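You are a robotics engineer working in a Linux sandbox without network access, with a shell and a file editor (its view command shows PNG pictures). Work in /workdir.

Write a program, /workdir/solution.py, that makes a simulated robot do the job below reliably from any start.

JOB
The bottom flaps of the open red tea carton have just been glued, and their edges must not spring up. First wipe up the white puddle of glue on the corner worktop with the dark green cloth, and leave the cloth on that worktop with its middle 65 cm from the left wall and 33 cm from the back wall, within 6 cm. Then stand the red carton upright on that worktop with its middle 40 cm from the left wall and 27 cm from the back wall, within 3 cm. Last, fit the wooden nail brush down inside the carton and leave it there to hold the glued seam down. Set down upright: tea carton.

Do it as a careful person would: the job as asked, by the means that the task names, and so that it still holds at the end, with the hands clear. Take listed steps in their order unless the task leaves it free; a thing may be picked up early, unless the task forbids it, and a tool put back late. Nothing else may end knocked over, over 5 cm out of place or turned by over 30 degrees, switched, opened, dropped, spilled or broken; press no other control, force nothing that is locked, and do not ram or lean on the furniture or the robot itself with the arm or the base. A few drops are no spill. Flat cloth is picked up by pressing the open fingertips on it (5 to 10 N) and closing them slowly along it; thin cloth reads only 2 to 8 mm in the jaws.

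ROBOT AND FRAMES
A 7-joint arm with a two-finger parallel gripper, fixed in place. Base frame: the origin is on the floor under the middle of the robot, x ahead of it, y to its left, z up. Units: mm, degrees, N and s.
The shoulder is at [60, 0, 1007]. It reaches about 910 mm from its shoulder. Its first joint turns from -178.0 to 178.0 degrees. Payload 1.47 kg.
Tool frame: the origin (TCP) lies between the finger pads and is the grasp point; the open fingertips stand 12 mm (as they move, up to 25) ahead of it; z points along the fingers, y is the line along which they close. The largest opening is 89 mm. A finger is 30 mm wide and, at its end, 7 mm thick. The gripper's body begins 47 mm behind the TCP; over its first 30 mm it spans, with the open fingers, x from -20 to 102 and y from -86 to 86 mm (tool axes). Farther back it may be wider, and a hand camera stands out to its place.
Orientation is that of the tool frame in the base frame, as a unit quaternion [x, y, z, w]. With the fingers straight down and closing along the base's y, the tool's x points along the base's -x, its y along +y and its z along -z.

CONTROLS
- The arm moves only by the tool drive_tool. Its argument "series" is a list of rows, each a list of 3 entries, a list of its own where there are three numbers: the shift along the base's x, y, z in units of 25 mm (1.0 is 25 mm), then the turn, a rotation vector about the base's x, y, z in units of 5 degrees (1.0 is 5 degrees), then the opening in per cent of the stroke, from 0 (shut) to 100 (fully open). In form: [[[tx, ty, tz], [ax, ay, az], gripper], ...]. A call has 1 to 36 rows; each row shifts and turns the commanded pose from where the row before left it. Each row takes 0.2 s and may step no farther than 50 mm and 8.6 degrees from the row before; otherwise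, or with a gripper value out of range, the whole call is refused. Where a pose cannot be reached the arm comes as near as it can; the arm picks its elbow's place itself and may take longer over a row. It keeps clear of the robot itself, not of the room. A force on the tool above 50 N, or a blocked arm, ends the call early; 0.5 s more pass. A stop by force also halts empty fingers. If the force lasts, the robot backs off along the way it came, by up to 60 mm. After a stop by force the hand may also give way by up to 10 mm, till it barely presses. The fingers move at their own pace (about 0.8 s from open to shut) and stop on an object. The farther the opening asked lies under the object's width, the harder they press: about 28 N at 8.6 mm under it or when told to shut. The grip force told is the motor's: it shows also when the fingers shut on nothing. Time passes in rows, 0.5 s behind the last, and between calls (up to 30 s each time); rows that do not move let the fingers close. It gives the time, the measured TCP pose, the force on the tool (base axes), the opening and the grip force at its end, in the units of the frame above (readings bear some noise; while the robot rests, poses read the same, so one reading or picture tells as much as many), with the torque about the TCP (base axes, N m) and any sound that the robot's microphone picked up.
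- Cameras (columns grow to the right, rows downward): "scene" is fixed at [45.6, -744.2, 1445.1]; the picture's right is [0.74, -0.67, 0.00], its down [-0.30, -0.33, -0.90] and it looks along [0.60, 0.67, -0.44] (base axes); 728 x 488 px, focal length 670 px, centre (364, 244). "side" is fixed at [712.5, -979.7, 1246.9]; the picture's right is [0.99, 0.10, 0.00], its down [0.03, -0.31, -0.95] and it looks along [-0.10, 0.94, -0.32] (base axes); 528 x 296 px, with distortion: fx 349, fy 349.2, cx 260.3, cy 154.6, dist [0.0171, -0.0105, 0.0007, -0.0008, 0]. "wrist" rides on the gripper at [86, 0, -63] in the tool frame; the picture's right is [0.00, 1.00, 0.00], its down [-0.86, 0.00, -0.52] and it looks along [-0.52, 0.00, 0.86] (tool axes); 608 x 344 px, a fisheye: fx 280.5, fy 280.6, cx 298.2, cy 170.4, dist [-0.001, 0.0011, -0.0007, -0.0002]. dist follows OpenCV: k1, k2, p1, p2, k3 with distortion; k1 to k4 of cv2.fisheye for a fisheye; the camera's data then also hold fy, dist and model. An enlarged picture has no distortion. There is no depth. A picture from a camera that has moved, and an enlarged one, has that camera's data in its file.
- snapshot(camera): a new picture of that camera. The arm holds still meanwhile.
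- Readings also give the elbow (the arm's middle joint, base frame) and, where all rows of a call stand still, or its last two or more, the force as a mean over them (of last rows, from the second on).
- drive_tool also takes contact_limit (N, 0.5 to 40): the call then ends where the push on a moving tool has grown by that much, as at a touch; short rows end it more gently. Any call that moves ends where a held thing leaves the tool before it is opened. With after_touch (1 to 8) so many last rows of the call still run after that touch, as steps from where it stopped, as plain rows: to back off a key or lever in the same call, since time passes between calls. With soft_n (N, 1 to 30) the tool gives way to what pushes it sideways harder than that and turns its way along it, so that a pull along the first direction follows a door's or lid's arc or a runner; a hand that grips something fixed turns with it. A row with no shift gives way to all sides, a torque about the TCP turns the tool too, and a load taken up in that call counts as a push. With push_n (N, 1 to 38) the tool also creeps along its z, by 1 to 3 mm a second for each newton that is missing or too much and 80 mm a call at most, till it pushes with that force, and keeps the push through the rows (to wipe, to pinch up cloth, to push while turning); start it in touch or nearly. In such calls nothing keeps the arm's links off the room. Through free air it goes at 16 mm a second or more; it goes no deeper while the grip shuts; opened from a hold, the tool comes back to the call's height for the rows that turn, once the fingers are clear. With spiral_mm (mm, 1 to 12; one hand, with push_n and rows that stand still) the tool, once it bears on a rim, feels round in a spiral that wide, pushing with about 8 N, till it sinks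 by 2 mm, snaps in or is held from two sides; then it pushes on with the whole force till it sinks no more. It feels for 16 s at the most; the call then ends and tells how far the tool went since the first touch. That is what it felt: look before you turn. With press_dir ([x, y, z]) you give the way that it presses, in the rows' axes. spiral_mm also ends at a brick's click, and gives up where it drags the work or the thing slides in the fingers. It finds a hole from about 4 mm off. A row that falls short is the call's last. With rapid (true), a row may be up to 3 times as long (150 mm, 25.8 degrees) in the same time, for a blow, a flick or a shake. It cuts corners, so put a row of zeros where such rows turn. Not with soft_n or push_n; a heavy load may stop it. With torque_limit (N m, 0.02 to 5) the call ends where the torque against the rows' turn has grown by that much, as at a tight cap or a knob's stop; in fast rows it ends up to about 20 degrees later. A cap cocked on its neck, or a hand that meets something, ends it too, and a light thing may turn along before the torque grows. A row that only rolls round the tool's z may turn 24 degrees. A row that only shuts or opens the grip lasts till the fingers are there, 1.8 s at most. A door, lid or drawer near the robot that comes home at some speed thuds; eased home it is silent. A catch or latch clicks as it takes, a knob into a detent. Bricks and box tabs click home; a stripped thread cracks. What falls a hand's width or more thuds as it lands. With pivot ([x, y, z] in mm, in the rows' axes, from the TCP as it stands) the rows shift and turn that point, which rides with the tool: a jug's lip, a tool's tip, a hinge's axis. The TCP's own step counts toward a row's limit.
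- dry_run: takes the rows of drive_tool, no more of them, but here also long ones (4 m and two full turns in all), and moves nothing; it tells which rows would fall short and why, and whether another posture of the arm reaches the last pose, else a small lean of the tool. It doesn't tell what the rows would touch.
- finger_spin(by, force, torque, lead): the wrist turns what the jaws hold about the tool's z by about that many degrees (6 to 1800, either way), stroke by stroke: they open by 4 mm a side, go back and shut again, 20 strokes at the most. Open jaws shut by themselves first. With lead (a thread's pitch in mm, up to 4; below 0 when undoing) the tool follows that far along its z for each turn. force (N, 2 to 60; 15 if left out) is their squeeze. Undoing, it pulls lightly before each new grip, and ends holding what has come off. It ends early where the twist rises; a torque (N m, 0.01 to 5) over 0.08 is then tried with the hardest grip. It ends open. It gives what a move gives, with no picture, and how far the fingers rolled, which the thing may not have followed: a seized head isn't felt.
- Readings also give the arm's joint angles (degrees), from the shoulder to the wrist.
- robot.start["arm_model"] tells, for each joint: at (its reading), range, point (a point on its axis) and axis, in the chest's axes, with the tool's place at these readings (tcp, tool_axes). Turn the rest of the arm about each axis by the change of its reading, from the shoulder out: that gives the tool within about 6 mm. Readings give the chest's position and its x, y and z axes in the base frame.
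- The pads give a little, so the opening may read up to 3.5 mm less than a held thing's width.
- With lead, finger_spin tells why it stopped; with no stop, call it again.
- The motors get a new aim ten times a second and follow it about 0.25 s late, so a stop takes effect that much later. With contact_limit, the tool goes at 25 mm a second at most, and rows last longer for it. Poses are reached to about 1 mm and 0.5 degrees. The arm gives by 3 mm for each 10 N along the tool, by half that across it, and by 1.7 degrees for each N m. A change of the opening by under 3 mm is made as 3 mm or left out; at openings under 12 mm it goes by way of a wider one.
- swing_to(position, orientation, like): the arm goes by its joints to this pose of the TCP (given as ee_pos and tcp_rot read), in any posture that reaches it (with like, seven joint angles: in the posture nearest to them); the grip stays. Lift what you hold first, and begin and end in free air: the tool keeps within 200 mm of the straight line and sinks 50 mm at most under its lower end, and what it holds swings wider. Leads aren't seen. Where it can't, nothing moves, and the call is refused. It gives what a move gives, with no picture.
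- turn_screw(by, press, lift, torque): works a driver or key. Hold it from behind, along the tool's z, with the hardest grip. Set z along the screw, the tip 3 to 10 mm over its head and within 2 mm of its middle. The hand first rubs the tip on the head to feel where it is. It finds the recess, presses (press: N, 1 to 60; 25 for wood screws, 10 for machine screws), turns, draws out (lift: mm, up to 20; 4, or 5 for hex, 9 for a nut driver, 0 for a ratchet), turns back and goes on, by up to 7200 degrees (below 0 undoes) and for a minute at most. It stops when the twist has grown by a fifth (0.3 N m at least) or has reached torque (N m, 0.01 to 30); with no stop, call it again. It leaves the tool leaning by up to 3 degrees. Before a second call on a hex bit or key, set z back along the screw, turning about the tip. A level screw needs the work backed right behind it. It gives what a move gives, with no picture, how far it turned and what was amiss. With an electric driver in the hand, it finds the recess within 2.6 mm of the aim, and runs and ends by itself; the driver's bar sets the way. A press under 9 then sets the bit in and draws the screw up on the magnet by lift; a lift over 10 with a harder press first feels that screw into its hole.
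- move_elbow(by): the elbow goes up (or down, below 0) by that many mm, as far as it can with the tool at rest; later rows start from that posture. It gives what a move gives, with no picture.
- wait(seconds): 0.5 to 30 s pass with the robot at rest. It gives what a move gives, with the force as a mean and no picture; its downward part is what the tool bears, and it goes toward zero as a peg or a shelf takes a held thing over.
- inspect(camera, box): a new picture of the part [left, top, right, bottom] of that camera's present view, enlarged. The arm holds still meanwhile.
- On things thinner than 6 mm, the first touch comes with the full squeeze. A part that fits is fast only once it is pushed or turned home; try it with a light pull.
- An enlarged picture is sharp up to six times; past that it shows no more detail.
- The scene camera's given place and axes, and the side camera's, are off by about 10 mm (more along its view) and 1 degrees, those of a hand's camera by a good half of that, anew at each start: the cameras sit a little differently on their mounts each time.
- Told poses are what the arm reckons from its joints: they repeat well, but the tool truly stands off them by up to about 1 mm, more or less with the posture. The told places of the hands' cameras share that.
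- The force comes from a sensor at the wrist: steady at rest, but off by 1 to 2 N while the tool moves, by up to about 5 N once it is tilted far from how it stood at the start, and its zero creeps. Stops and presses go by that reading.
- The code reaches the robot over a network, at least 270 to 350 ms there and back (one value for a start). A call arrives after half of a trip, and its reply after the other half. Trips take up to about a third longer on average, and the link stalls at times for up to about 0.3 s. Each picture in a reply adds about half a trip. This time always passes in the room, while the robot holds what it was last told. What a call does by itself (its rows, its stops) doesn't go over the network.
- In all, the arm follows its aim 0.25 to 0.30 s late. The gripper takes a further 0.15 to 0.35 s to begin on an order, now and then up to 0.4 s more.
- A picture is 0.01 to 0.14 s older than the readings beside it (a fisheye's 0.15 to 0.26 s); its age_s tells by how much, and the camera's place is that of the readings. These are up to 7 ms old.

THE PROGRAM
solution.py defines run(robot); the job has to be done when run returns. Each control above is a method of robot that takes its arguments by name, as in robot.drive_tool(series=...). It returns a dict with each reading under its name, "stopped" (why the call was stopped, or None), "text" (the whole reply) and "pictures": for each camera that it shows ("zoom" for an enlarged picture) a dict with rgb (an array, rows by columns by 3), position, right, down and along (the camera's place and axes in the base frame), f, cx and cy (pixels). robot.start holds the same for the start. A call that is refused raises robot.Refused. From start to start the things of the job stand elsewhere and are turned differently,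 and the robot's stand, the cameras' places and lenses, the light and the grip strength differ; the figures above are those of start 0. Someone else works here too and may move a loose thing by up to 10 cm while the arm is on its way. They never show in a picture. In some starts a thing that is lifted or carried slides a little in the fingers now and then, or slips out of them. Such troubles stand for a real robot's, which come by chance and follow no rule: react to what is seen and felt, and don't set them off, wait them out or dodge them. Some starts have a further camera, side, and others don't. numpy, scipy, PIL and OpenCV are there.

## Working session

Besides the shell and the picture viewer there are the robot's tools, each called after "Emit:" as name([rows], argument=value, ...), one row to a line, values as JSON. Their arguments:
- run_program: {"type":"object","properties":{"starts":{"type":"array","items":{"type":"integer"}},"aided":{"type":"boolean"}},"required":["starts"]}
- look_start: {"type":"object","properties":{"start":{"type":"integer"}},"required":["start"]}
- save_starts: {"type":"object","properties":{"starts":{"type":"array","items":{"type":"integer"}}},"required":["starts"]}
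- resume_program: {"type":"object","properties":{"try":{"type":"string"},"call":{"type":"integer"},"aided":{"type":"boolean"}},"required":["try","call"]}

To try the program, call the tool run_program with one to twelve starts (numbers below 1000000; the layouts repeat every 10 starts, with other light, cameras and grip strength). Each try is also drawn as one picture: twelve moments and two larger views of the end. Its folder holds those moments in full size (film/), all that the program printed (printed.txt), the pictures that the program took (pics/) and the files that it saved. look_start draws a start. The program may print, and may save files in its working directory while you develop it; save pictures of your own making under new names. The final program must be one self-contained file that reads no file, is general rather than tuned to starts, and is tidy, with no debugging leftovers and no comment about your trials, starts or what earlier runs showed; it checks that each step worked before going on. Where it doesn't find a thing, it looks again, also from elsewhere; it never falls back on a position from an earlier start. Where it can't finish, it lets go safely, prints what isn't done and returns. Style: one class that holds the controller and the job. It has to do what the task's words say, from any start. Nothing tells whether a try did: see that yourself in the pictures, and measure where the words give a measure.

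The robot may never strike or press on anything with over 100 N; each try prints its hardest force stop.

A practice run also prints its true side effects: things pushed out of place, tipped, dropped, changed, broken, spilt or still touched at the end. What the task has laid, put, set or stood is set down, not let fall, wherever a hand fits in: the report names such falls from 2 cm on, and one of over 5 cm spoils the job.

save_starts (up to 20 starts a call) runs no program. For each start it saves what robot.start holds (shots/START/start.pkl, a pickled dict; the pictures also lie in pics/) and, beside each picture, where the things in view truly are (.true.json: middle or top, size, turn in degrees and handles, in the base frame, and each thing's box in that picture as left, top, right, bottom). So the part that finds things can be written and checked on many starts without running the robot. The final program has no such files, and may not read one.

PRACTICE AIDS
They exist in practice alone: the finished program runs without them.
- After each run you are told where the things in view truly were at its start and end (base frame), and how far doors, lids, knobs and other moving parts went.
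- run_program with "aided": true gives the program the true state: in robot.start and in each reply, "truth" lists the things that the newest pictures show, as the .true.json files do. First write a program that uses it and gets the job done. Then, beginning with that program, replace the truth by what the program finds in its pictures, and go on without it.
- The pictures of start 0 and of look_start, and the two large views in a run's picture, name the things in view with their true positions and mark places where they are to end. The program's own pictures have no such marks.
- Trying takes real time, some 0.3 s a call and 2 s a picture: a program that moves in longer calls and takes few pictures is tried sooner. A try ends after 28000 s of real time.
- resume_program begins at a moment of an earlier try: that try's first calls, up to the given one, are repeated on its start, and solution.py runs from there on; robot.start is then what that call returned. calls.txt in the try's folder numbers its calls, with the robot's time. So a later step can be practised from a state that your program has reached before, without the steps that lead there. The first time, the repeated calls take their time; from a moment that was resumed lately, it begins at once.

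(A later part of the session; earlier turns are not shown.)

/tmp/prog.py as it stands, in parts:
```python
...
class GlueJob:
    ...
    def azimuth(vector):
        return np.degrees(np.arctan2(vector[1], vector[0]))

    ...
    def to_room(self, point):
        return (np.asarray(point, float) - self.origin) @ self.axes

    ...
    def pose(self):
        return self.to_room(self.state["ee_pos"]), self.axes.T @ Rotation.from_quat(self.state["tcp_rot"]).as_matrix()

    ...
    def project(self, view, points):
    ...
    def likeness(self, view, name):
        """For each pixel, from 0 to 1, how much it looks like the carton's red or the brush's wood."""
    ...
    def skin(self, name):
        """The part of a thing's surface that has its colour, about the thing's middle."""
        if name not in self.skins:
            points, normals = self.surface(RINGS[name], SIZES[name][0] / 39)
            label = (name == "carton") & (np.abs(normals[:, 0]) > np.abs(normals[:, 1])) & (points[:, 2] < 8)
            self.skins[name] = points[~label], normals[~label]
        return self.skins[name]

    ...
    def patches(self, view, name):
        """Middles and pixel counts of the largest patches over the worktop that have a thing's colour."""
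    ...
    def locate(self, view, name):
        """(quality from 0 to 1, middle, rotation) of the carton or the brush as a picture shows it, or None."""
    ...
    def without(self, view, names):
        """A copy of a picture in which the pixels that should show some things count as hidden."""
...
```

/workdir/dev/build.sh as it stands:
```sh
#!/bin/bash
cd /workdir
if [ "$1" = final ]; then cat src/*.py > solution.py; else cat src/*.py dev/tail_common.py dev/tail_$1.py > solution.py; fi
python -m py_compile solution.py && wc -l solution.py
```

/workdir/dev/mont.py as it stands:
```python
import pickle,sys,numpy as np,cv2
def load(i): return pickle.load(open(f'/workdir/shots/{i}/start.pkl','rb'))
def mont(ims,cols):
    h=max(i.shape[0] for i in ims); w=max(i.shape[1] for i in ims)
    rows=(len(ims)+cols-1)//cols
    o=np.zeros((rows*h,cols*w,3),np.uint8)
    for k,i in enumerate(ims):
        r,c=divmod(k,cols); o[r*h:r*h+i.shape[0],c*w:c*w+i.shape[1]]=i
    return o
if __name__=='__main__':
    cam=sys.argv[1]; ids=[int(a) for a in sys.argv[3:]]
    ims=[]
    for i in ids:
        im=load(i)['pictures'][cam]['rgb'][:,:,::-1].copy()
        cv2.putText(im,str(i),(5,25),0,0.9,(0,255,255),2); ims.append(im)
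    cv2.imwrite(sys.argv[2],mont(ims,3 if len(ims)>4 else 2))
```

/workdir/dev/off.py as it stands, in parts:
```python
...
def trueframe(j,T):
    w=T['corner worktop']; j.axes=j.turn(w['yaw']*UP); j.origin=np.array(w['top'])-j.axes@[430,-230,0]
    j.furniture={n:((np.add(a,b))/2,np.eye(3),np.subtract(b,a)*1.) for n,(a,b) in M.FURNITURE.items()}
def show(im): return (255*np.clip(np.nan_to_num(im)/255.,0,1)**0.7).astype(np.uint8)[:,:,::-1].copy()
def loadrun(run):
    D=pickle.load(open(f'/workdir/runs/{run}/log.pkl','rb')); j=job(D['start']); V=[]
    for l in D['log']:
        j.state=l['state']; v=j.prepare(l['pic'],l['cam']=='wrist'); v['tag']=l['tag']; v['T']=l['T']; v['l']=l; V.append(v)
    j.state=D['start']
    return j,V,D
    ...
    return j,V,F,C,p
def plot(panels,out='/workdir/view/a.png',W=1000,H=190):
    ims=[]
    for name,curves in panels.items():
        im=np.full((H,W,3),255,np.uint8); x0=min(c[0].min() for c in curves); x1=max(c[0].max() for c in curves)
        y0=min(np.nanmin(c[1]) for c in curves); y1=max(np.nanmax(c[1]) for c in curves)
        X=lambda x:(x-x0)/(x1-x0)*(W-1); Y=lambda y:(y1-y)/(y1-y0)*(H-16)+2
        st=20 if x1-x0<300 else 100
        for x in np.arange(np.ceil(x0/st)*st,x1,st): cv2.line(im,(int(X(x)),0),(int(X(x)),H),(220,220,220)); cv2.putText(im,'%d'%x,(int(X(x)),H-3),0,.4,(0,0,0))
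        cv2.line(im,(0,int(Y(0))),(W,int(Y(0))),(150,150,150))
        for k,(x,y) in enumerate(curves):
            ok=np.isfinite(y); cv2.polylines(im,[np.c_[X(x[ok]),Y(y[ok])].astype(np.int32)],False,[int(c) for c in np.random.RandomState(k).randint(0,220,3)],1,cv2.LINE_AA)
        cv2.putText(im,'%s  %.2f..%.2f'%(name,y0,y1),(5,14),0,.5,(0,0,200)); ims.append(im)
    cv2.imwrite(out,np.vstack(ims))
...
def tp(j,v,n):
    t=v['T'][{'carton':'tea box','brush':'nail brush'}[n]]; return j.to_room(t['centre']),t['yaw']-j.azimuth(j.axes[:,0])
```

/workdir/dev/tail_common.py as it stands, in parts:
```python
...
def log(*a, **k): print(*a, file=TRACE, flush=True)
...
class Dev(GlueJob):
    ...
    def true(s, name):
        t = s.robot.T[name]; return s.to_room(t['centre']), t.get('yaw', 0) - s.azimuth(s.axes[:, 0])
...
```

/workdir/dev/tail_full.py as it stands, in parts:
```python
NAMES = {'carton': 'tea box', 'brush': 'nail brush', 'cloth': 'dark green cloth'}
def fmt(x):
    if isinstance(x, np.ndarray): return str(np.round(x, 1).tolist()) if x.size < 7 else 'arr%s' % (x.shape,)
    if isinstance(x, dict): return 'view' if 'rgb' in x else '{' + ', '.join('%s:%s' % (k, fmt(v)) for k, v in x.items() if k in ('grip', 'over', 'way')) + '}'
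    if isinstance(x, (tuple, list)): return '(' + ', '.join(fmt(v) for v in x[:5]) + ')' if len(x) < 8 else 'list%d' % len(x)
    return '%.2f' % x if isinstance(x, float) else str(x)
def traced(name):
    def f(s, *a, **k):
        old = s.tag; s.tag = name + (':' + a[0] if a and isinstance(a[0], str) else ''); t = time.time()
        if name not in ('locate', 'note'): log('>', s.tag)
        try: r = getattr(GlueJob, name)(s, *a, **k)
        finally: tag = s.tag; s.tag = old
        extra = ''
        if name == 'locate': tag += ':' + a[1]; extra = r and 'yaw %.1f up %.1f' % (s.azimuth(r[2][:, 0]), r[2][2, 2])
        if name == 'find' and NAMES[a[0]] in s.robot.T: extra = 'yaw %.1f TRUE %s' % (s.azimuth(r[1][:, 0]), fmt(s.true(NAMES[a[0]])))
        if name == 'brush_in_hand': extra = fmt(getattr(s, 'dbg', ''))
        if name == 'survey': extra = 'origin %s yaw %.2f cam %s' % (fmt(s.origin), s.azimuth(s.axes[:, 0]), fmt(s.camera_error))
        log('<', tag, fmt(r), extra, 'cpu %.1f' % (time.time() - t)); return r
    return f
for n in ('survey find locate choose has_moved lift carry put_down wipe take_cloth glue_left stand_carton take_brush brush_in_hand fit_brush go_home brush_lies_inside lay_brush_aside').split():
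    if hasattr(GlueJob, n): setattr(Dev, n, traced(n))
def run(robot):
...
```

```bash
cd /workdir; cat > /tmp/m.py <<'E'
from off import *
for run in ('012_start2','011_start9'):
    j,V,D=loadrun(run); T={}
    for v in V: T.update(v['T'])
    trueframe(j,T); last=None
    for v in V:
        if 'tea box' in v['T']:
            p,y=tp(j,v,'carton'); s='%s %.0f'%(p.round(),y)
            if s!=last: print(run,v['tag'],s,'tcp',j.to_room(v['l']['state']['ee_pos']).round()); last=s
E
dev/py /tmp/m.py; python - <<'E'
s=open('/workdir/dev/tail_common.py').read()
a=s.index("for n in ('survey"); b=s.index('    if hasattr')
s=s[:a]+"for n in ('survey find choose has_moved lift carry put_down wipe take_cloth glue_left take insert_brush feel_into_carton go_home lay_brush_aside').split():\n"+s[b:]
s=s.replace("if name not in ('locate', 'note'): log('>', s.tag)\n","pass\n")
s=s.replace("        if name == 'brush_in_hand': extra = fmt(getattr(s, 'dbg', ''))\n","""        if name == 'has_moved' and s.held and NAMES[s.held] in s.robot.T: extra = 'in hand %s true %s' % (fmt(s.in_hand[0]), fmt((s.true(NAMES[s.held])[0] - s.pose[0]) @ s.pose[1]))
        if name == 'choose' and r: extra = 'cost %.0f' % r['cost']
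""")
s=s.replace("if k in ('grip', 'over', 'way'))","if k in ('grip',))").replace("'arr%s' % (x.shape,)","'arr%d' % len(x)").replace(", 'cpu %.1f' % (time.time() - t))",")")
open('/workdir/dev/tail_common.py','w').write(s)
E
cat > dev/tr.sh <<'E'
#!/bin/bash
# compact trace: only results and stops
for r in "$@"; do echo "== $r"; grep -E '^<|stopped|blocked|short' /workdir/runs/$r/trace.txt | grep -vE 'survey|take_cloth True|lift:.* True|carry True|has_moved:.* False *$|go_home|put_down|changed by as much|take:.* True' | sed -E 's/, arr3//g; s/stopped in row/row/; s/\.0([],])/\1/g' | cut -c1-${W:-150}; cat /workdir/runs/$r/printed.txt; done
E
chmod +x dev/tr.sh; dev/build.sh full
```

```text
012_start2 first [ 124. -194.   39.] 0 tcp [ 386. -413.  202.]
012_start2 cartonpre [ 180. -177.   39.] 1 tcp [ 190. -235.  124.]
011_start9 first [ 209. -192.   39.] 0 tcp [ 445. -400.  202.]
011_start9 cartonpre [ 139. -174.   39.] -1 tcp [ 275. -233.  124.]
1280 solution.pyTraceback (most recent call last):
  File "<stdin>", line 2, in <module>
ValueError: substring not found
```

Emit:
run_program(starts=[1,2,3,6,9], aided=true)

```text
start 1: the program ran to its end; ended at 287 s after 119 calls; force stops 0; side effects: none; picture: runs/014_start1/film.png
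truly, at the start (base frame, mm): dark green cloth middle [311.0, 470.0, 863.0], its own corners [[301.0, 545.0, 855.0], [301.0, 530.0, 861.0], [330.0, 536.0, 855.0], [265.0, 520.0, 864.0]], 29% lying open; corner worktop top [502.0, 453.0, 850.0], turned -45.0 degrees; tea box middle [410.0, 536.0, 889.0], turned -45.0 degrees; nail brush middle [179.0, 630.0, 867.0], turned -99.0 degrees
truly, at the end (base frame, mm): dark green cloth middle [593.0, 220.0, 870.0], its own corners [[652.0, 271.0, 865.0], [640.0, 261.0, 888.0], [645.0, 250.0, 858.0], [615.0, 284.0, 866.0]], 22% lying open; corner worktop top [502.0, 453.0, 850.0], turned -45.0 degrees; tea box middle [452.0, 446.0, 889.0], turned -45.0 degrees; nail brush middle [179.0, 630.0, 867.0], turned -99.0 degrees; right black switch middle [620.0, 638.0, 999.0], turned to -6.0 degrees (shut -6.0, open 6.0); left black switch middle [603.0, 655.0, 999.0], turned to -6.0 degrees (shut -6.0, open 6.0); baking paper box middle [486.0, 674.0, 874.0], turned -45.0 degrees
truly, parts that move: right black switch turns from -6 (shut) to 6 (open) degrees: -6 at the start, -6 to -6 on the way, -6 at the end; left black switch turns from -6 (shut) to 6 (open) degrees: -6 at the start, -6 to -6 on the way, -6 at the end; night light switch turns from -8 (shut) to 8 (open) degrees: -8 at the start, -8 to -8 on the way, -8 at the end
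Stopped: the brush does not get into the carton. Not done: fitting the brush into the carton; the last check of the cloth's and the carton's place.

start 2: the program ran to its end; ended at 258 s after 91 calls; force stops 0; side effects: none; picture: runs/014_start2/film.png
truly, at the start (base frame, mm): dark green cloth middle [311.0, 400.0, 863.0], its own corners [[300.0, 474.0, 855.0], [301.0, 460.0, 861.0], [330.0, 465.0, 855.0], [265.0, 449.0, 864.0]], 29% lying open; corner worktop top [502.0, 382.0, 850.0], turned -45.0 degrees; tea box middle [311.0, 624.0, 889.0], turned -45.0 degrees; nail brush middle [208.0, 496.0, 867.0], turned 141.0 degrees
truly, at the end (base frame, mm): dark green cloth middle [586.0, 157.0, 870.0], its own corners [[609.0, 199.0, 854.0], [573.0, 214.0, 853.0], [599.0, 222.0, 859.0], [536.0, 190.0, 854.0]], 23% lying open; corner worktop top [502.0, 382.0, 850.0], turned -45.0 degrees; tea box middle [450.0, 375.0, 889.0], turned -44.0 degrees; nail brush middle [463.0, 366.0, 870.0], turned 135.0 degrees; right black switch middle [619.0, 567.0, 999.0], turned to -6.0 degrees (shut -6.0, open 6.0); left black switch middle [602.0, 584.0, 999.0], turned to -6.0 degrees (shut -6.0, open 6.0); baking paper box middle [468.0, 621.0, 874.0], turned -45.0 degrees
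truly, parts that move: right black switch turns from -6 (shut) to 6 (open) degrees: -6 at the start, -6 to -6 on the way, -6 at the end; left black switch turns from -6 (shut) to 6 (open) degrees: -6 at the start, -6 to -6 on the way, -6 at the end; night light switch turns from -8 (shut) to 8 (open) degrees: -8 at the start, -8 to -8 on the way, -8 at the end
The job is done.

start 3: the program ran to its end; ended at 247 s after 103 calls; force stops 0; side effects: none; picture: runs/014_start3/film.png
truly, at the start (base frame, mm): dark green cloth middle [275.0, 435.0, 863.0], its own corners [[265.0, 510.0, 855.0], [265.0, 495.0, 861.0], [295.0, 501.0, 855.0], [230.0, 485.0, 864.0]], 29% lying open; corner worktop top [467.0, 417.0, 850.0], turned -45.0 degrees; tea box middle [384.0, 591.0, 889.0], turned -45.0 degrees; nail brush middle [241.0, 735.0, 867.0], turned -31.0 degrees
truly, at the end (base frame, mm): dark green cloth middle [554.0, 190.0, 869.0], its own corners [[576.0, 235.0, 854.0], [541.0, 247.0, 853.0], [566.0, 255.0, 862.0], [503.0, 224.0, 855.0]], 24% lying open; corner worktop top [467.0, 417.0, 850.0], turned -45.0 degrees; tea box middle [384.0, 591.0, 889.0], turned -45.0 degrees; nail brush middle [241.0, 735.0, 867.0], turned -31.0 degrees; right black switch middle [584.0, 603.0, 999.0], turned to -6.0 degrees (shut -6.0, open 6.0); left black switch middle [567.0, 620.0, 999.0], turned to -6.0 degrees (shut -6.0, open 6.0); baking paper box middle [454.0, 634.0, 874.0], turned -45.0 degrees
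truly, parts that move: right black switch turns from -6 (shut) to 6 (open) degrees: -6 at the start, -6 to -6 on the way, -6 at the end; left black switch turns from -6 (shut) to 6 (open) degrees: -6 at the start, -6 to -6 on the way, -6 at the end; night light switch turns from -8 (shut) to 8 (open) degrees: -8 at the start, -8 to -8 on the way, -8 at the end
Stopped: the carton does not get to its place. Not done: standing the carton in its place; fitting the brush into the carton; the last check of the cloth's and the carton's place.

start 6: the program ran to its end; ended at 231 s after 79 calls; force stops 0; side effects: none; picture: runs/014_start6/film.png
truly, at the start (base frame, mm): dark green cloth middle [205.0, 506.0, 863.0], its own corners [[194.0, 580.0, 855.0], [195.0, 566.0, 861.0], [224.0, 571.0, 855.0], [159.0, 555.0, 864.0]], 29% lying open; corner worktop top [396.0, 488.0, 850.0], turned -45.0 degrees; tea box middle [213.0, 808.0, 889.0], turned -45.0 degrees; nail brush middle [282.0, 620.0, 867.0], turned -44.0 degrees
truly, at the end (base frame, mm): dark green cloth middle [478.0, 267.0, 870.0], its own corners [[499.0, 307.0, 855.0], [468.0, 324.0, 855.0], [494.0, 330.0, 863.0], [434.0, 302.0, 854.0]], 22% lying open; corner worktop top [396.0, 488.0, 850.0], turned -45.0 degrees; tea box middle [343.0, 484.0, 889.0], turned -44.0 degrees; nail brush middle [356.0, 474.0, 870.0], turned 136.0 degrees; left black switch middle [496.0, 690.0, 999.0], turned to -6.0 degrees (shut -6.0, open 6.0); right black switch middle [513.0, 673.0, 999.0], turned to -6.0 degrees (shut -6.0, open 6.0); baking paper box middle [429.0, 712.0, 874.0], turned -45.0 degrees
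truly, parts that move: night light switch turns from -8 (shut) to 8 (open) degrees: -8 at the start, -8 to -8 on the way, -8 at the end; right black switch turns from -6 (shut) to 6 (open) degrees: -6 at the start, -6 to -6 on the way, -6 at the end; left black switch turns from -6 (shut) to 6 (open) degrees: -6 at the start, -6 to -6 on the way, -6 at the end
Stopped: the arm finds no free way back. Not done: fitting the brush into the carton; the last check of the cloth's and the carton's place.
The arm stays where it is: the arm finds no free way back.

start 9: the program ran to its end; ended at 276 s after 94 calls; force stops 0; side effects: none; picture: runs/014_start9/film.png
truly, at the start (base frame, mm): dark green cloth middle [452.0, 163.0, 863.0], its own corners [[498.0, 223.0, 855.0], [488.0, 212.0, 861.0], [512.0, 195.0, 855.0], [455.0, 230.0, 864.0]], 29% lying open; corner worktop top [575.0, 15.0, 850.0], turned -90.0 degrees; tea box middle [613.0, 236.0, 889.0], turned -90.0 degrees; nail brush middle [481.0, 369.0, 867.0], turned 114.0 degrees
truly, at the end (base frame, mm): dark green cloth middle [475.0, -202.0, 870.0], its own corners [[521.0, -189.0, 856.0], [510.0, -155.0, 857.0], [533.0, -169.0, 864.0], [471.0, -145.0, 854.0]], 23% lying open; corner worktop top [575.0, 15.0, 850.0], turned -90.0 degrees; tea box middle [533.0, 49.0, 889.0], turned -89.0 degrees; nail brush middle [536.0, 31.0, 870.0], turned 92.0 degrees; right black switch middle [789.0, 63.0, 999.0], turned to -6.0 degrees (shut -6.0, open 6.0); left black switch middle [789.0, 87.0, 999.0], turned to -6.0 degrees (shut -6.0, open 6.0); baking paper box middle [720.0, 194.0, 874.0], turned -90.0 degrees
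truly, parts that move: right black switch turns from -6 (shut) to 6 (open) degrees: -6 at the start, -6 to -6 on the way, -6 at the end; left black switch turns from -6 (shut) to 6 (open) degrees: -6 at the start, -6 to -6 on the way, -6 at the end; night light switch turns from -8 (shut) to 8 (open) degrees: -8 at the start, -8 to -8 on the way, -8 at the end
The job is done.
```

```bash
cd /workdir; t(){ grep -v '^>' runs/$1/trace.txt | grep -v 'locate' | sed -E 's/, arr\(3, 3\)//g; s/ cpu.*//; s/ F\[[^]]*\]//' | cut -c1-150; }; t 014_start1 | awk '/#6[0-9] /{f=1} f' | head -32; echo; t 014_start3 | awk '/#4[6-9] /{f=1} f' | head -20; echo;  t 014_start6 | tail -n 22; grep -n "for n in" -A1 dev/tail_common.py
```

```text
  #60 drive19 {'contact_limit': 3} t171 p[327, -172, 75] yaw89 tilt[24, -9] J[46, 34, 15, 86, -31, 43, 32] w28.3 
  #61 drive6  t173 p[327, -172, 74] yaw89 tilt[24, -9] J[46, 34, 15, 86, -32, 43, 32] w4.0 
  #62 drive4  t175 p[328, -172, 92] yaw89 tilt[24, -9] J[46, 33, 15, 85, -30, 45, 30] w4.0 
< lift:carton True 
  #63 drive13  t178 p[464, -272, 92] yaw91 tilt[24, -7] J[27, 11, 17, 117, -20, 30, 12] w4.0 
< carry True 
  #64 drive14 {'contact_limit': 3} t182 p[464, -272, 74] yaw92 tilt[24, -7] J[28, 12, 16, 118, -22, 27, 13] w4.0 stopped in row 12: the force on the t
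  #65 drive4  t184 p[464, -272, 74] yaw92 tilt[24, -7] J[28, 12, 16, 118, -22, 27, 14] w24.0 
  #66 drive10  t187 p[455, -298, 133] yaw92 tilt[24, -7] J[27, 3, 18, 120, -14, 34, 8] w24.0 
< put_down None 
  #67 drive3  t189 p[455, -298, 133] yaw92 tilt[24, -7] J[27, 3, 18, 120, -14, 34, 8] w88.8 
  #68 drive13  t192 p[431, -388, 135] yaw105 tilt[50, 13] J[33, -18, 16, 147, 95, 12, -98] w88.8 
  #69 look 18 find:carton
< find:carton ([398.6, -270.2, 39.0]) yaw 0.4 TRUE ([398.4, -270.5, 38.8], -0.08)
< stand_carton None 
  #70 drive8  t196 p[435, -399, 196] yaw90 tilt[38, 0] J[9, -32, 35, 144, 38, 29, -28] w88.8 
  #71 swing0  t198 p[435, -400, 195] yaw90 tilt[38, 0] J[45, -27, 0, 146, 0, 23, 0] w88.8 
< go_home None 
  #72 drive15  t201 p[96, -398, 142] yaw120 tilt[26, 15] J[56, 2, 26, 123, -9, 26, 14] w88.8 
  #73 look 19 find:brush
< find:brush ([71.3, -338.8, 18.0]) yaw -51.1 TRUE ([75.1, -333.0, 16.8], -54.08)
< choose:brush {grip:([95.4, -368.7, 41.4]), over:([437.5, -269.9, 127.4])} 
  #74 drive3  t205 p[96, -398, 142] yaw120 tilt[26, 15] J[56, 2, 26, 123, -9, 26, 14] w58.0 
  #75 drive7  t207 p[102, -378, 85] yaw129 tilt[12, 9] J[55, 16, 26, 109, -9, 42, 1] w58.0 
  #76 look 20 has_moved:brush
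< has_moved:brush True 
  #77 drive3  t210 p[103, -378, 85] yaw129 tilt[12, 9] J[55, 16, 26, 109, -9, 42, 1] w88.8 
  #78 drive7  t212 p[114, -400, 142] yaw120 tilt[26, 15] J[54, 0, 26, 125, -6, 26, 10] w88.8 
  #79 look 21 find:brush
< find:brush ([82.1, -329.7, 18.0]) yaw -47.9 TRUE ([75.1, -333.0, 16.8], -54.08)
< choose:brush {grip:([107.8, -358.2, 41.4]), over:([437.5, -269.9, 127.4])} 
  #80 drive3  t216 p[113, -400, 142] yaw120 tilt[26, 15] J[54, 0, 26, 125, -6, 26, 10] w58.0 

  #46 look 13 glue_left
< glue_left None 
  #47 drive16  t140 p[250, -287, 135] yaw90 tilt[52, 0] J[-20, -24, 88, 141, 9, -7, 24] w88.8 
  #48 look 14 find:carton
< find:carton ([249.6, -164.8, 39.0]) yaw -180.0 TRUE ([250.6, -165.8, 39.6], -0.16)
< choose:carton {grip:([185.6, -166.9, 74.1]), over:([336.0, -272.0, 92.1])} 
  #49 drive3  t143 p[250, -287, 135] yaw90 tilt[52, 0] J[-20, -24, 88, 141, 9, -7, 24] w28.0 
  #50 drive11  t146 p[437, -400, 195] yaw90 tilt[38, 0] J[32, -39, 14, 153, 19, 28, -14] w28.0 
  #51 swing0  t148 p[437, -400, 195] yaw90 tilt[38, 0] J[45, -38, 0, 154, 0, 27, 0] w28.0 
< go_home None 
  #52 drive15  t152 p[192, -187, 121] yaw88 tilt[24, 7] J[51, 24, 19, 96, -15, 37, 33] w28.0 
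  #53 look 15 has_moved:carton
< has_moved:carton True 
  #54 drive3  t155 p[192, -188, 121] yaw88 tilt[24, 7] J[51, 24, 19, 96, -15, 37, 33] w88.8 
  #55 drive8  t157 p[250, -287, 135] yaw90 tilt[52, 0] J[59, -2, 4, 131, -88, 14, 99] w88.8 
  #56 look 16 find:carton
< find:carton ([249.0, -164.7, 39.0]) yaw -0.1 TRUE ([250.6, -165.8, 39.6], -0.16)
< choose:carton {grip:([313.0, -166.7, 74.1]), over:([464.0, -272.0, 92.1])} 
  #57 drive3  t160 p[250, -287, 135] yaw90 tilt[52, 0] J[59, -2, 4, 131, -88, 14, 99] w28.0 
  #58 drive8  t163 p[306, -188, 121] yaw92 tilt[24, -8] J[54, 19, 8, 100, -24, 42, 29] w28.0 

  #64 look 17 find:brush
< find:brush ([258.7, -219.8, 17.0]) yaw -178.8 TRUE ([259.3, -220.8, 18.0], 1.05)
< choose:brush {grip:([223.3, -220.6, 43.9]), over:([432.9, -270.5, 130.9])} 
  #65 drive3  t186 p[258, -295, 142] yaw90 tilt[30, 0] J[47, 8, 31, 113, -34, 38, 55] w57.6 
  #66 drive20  t191 p[219, -220, 89] yaw181 tilt[0, -5] J[61, 57, 38, 42, -35, 91, -51] w57.6 
  #67 look 18 has_moved:brush
< has_moved:brush False 
  #68 drive17 {'contact_limit': 3} t196 p[224, -220, 45] yaw181 tilt[0, -5] J[56, 55, 38, 54, -35, 82, -49] w57.6 
  #69 drive8  t200 p[224, -220, 45] yaw181 tilt[0, -5] J[56, 55, 38, 54, -35, 82, -49] w36.0 
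  #70 drive5  t202 p[223, -221, 66] yaw181 tilt[0, -5] J[58, 55, 38, 50, -34, 86, -50] w36.0 
< lift:brush True 
  #71 drive36  t210 p[224, -264, 122] yaw19 tilt[0, 4] J[62, 33, 17, 73, -6, 73, 104] w36.0 
  #72 drive18  t215 p[432, -270, 129] yaw1 tilt[0, 5] J[46, 16, 9, 96, 3, 68, 99] w36.0 
< carry True 
  #73 look 19 has_moved:carton
< has_moved:carton False 
  #74 drive8 {'contact_limit': 3} t218 p[424, -270, 112] yaw1 tilt[0, -5] J[51, 18, 9, 94, -8, 69, 107] w36.0 
  #75 drive12 {'contact_limit': 3} t221 p[406, -271, 113] yaw0 tilt[0, -25] J[63, 25, 7, 85, -26, 81, 121] w36.0 
  #76 drive10 {'contact_limit': 3} t224 p[385, -272, 109] yaw0 tilt[0, -42] J[73, 36, 4, 74, -37, 95, 127] w36.0 
  #77 drive5  t226 p[385, -272, 109] yaw0 tilt[0, -42] J[73, 36, 4, 74, -37, 95, 127] w46.0 
  #78 drive10  t229 p[341, -271, 157] yaw0 tilt[0, -42] J[78, 42, 4, 57, -37, 106, 123] w46.0 
  #79 drive3  t231 p[341, -271, 157] yaw0 tilt[0, -42] J[78, 42, 4, 57, -37, 106, 123] w88.4 
```

```bash
cd /workdir; cat > /tmp/g2.py <<'E'
from off import *
ims=[]
def at(j,v):
    l=v['l']; j.axes,j.origin,j.camera_error,j.things,j.state=l['axes'],l['origin'],l['err'],dict(l['things']),l['state']
j,V,D=loadrun('014_start1')
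for i in (19,20,21):
    v=V[i]; at(j,v); im=show(v['rgb']); lk=j.likeness(v,'brush'); f=j.locate(v,'brush'); print(i,f[0],f[1],j.azimuth(f[2][:,0]),f[2][2,2],tp(j,v,'brush'))
    for p in j.project(v,f[1]+j.skin('brush')[0][::5]@f[2].T): cv2.circle(im,tuple(p.astype(int)),0,(255,0,0))
    ims+=[np.vstack([im[40:300,150:450],cv2.cvtColor((lk*255).astype(np.uint8),8)[40:300,150:450]])]
j,V,D=loadrun('014_start3')
v=V[15]; at(j,v); w=j.without(v,['carton']); print(j.patches(w,'carton'))
ims+=[np.vstack([show(v['rgb'])[:260],cv2.cvtColor((j.likeness(w,'carton')*200+55*w['free']).astype(np.uint8),8)[:260]])]
cv2.imwrite('view/a.png',np.hstack(ims))
E
dev/py /tmp/g2.py; tail -n 12 dev/tail_common.py | cut -c1-120
```

```text
19 0.9670083382477058 [  71.24114948 -338.75728254   18.        ] -51.31552165847745 6.123233995736766e-17 (array([  75.14871628, -332.97407777,   16.79930708]), np.float64(-54.07519358846521))
20 0.9379080538475332 [  75.30695582 -334.84787424   17.        ] -53.766210955771996 1.0 (array([  75.14871628, -332.97407777,   16.79930708]), np.float64(-54.07519358846521))
21 0.9691121957895017 [  82.07973236 -329.70138509   18.        ] -47.87754784600303 6.123233995736766e-17 (array([  75.14871628, -332.97407777,   16.79930708]), np.float64(-54.07519358846521))
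[(array([ 273.6758464, -109.1737261,   46.8      ]), np.int32(783)), (array([ 201.48104453, -109.78279976,   46.8       ]), np.int32(448))]
class Dev(GlueJob):
    tag = ''
    def look(s, camera='wrist'):
        v = super().look(camera); spy = s.robot
        spy.log.append(dict(tag=s.tag, n=spy.n, cam=camera, pic={k: x for k, x in v.items() if k not in ('log', 'free', 
        log('  #%d look %d %s' % (spy.n, len(spy.log) - 1, s.tag))
        return v
    def true(s, name):
        t = s.robot.T[name]; return s.to_room(t['centre']), t.get('yaw', 0) - s.azimuth(s.axes[:, 0])
    def dump(s):
        st = {k: v for k, v in s.robot.start.items() if k != 'truth'}
        pickle.dump(dict(start=st, log=s.robot.log), open('log.pkl', 'wb'))
```

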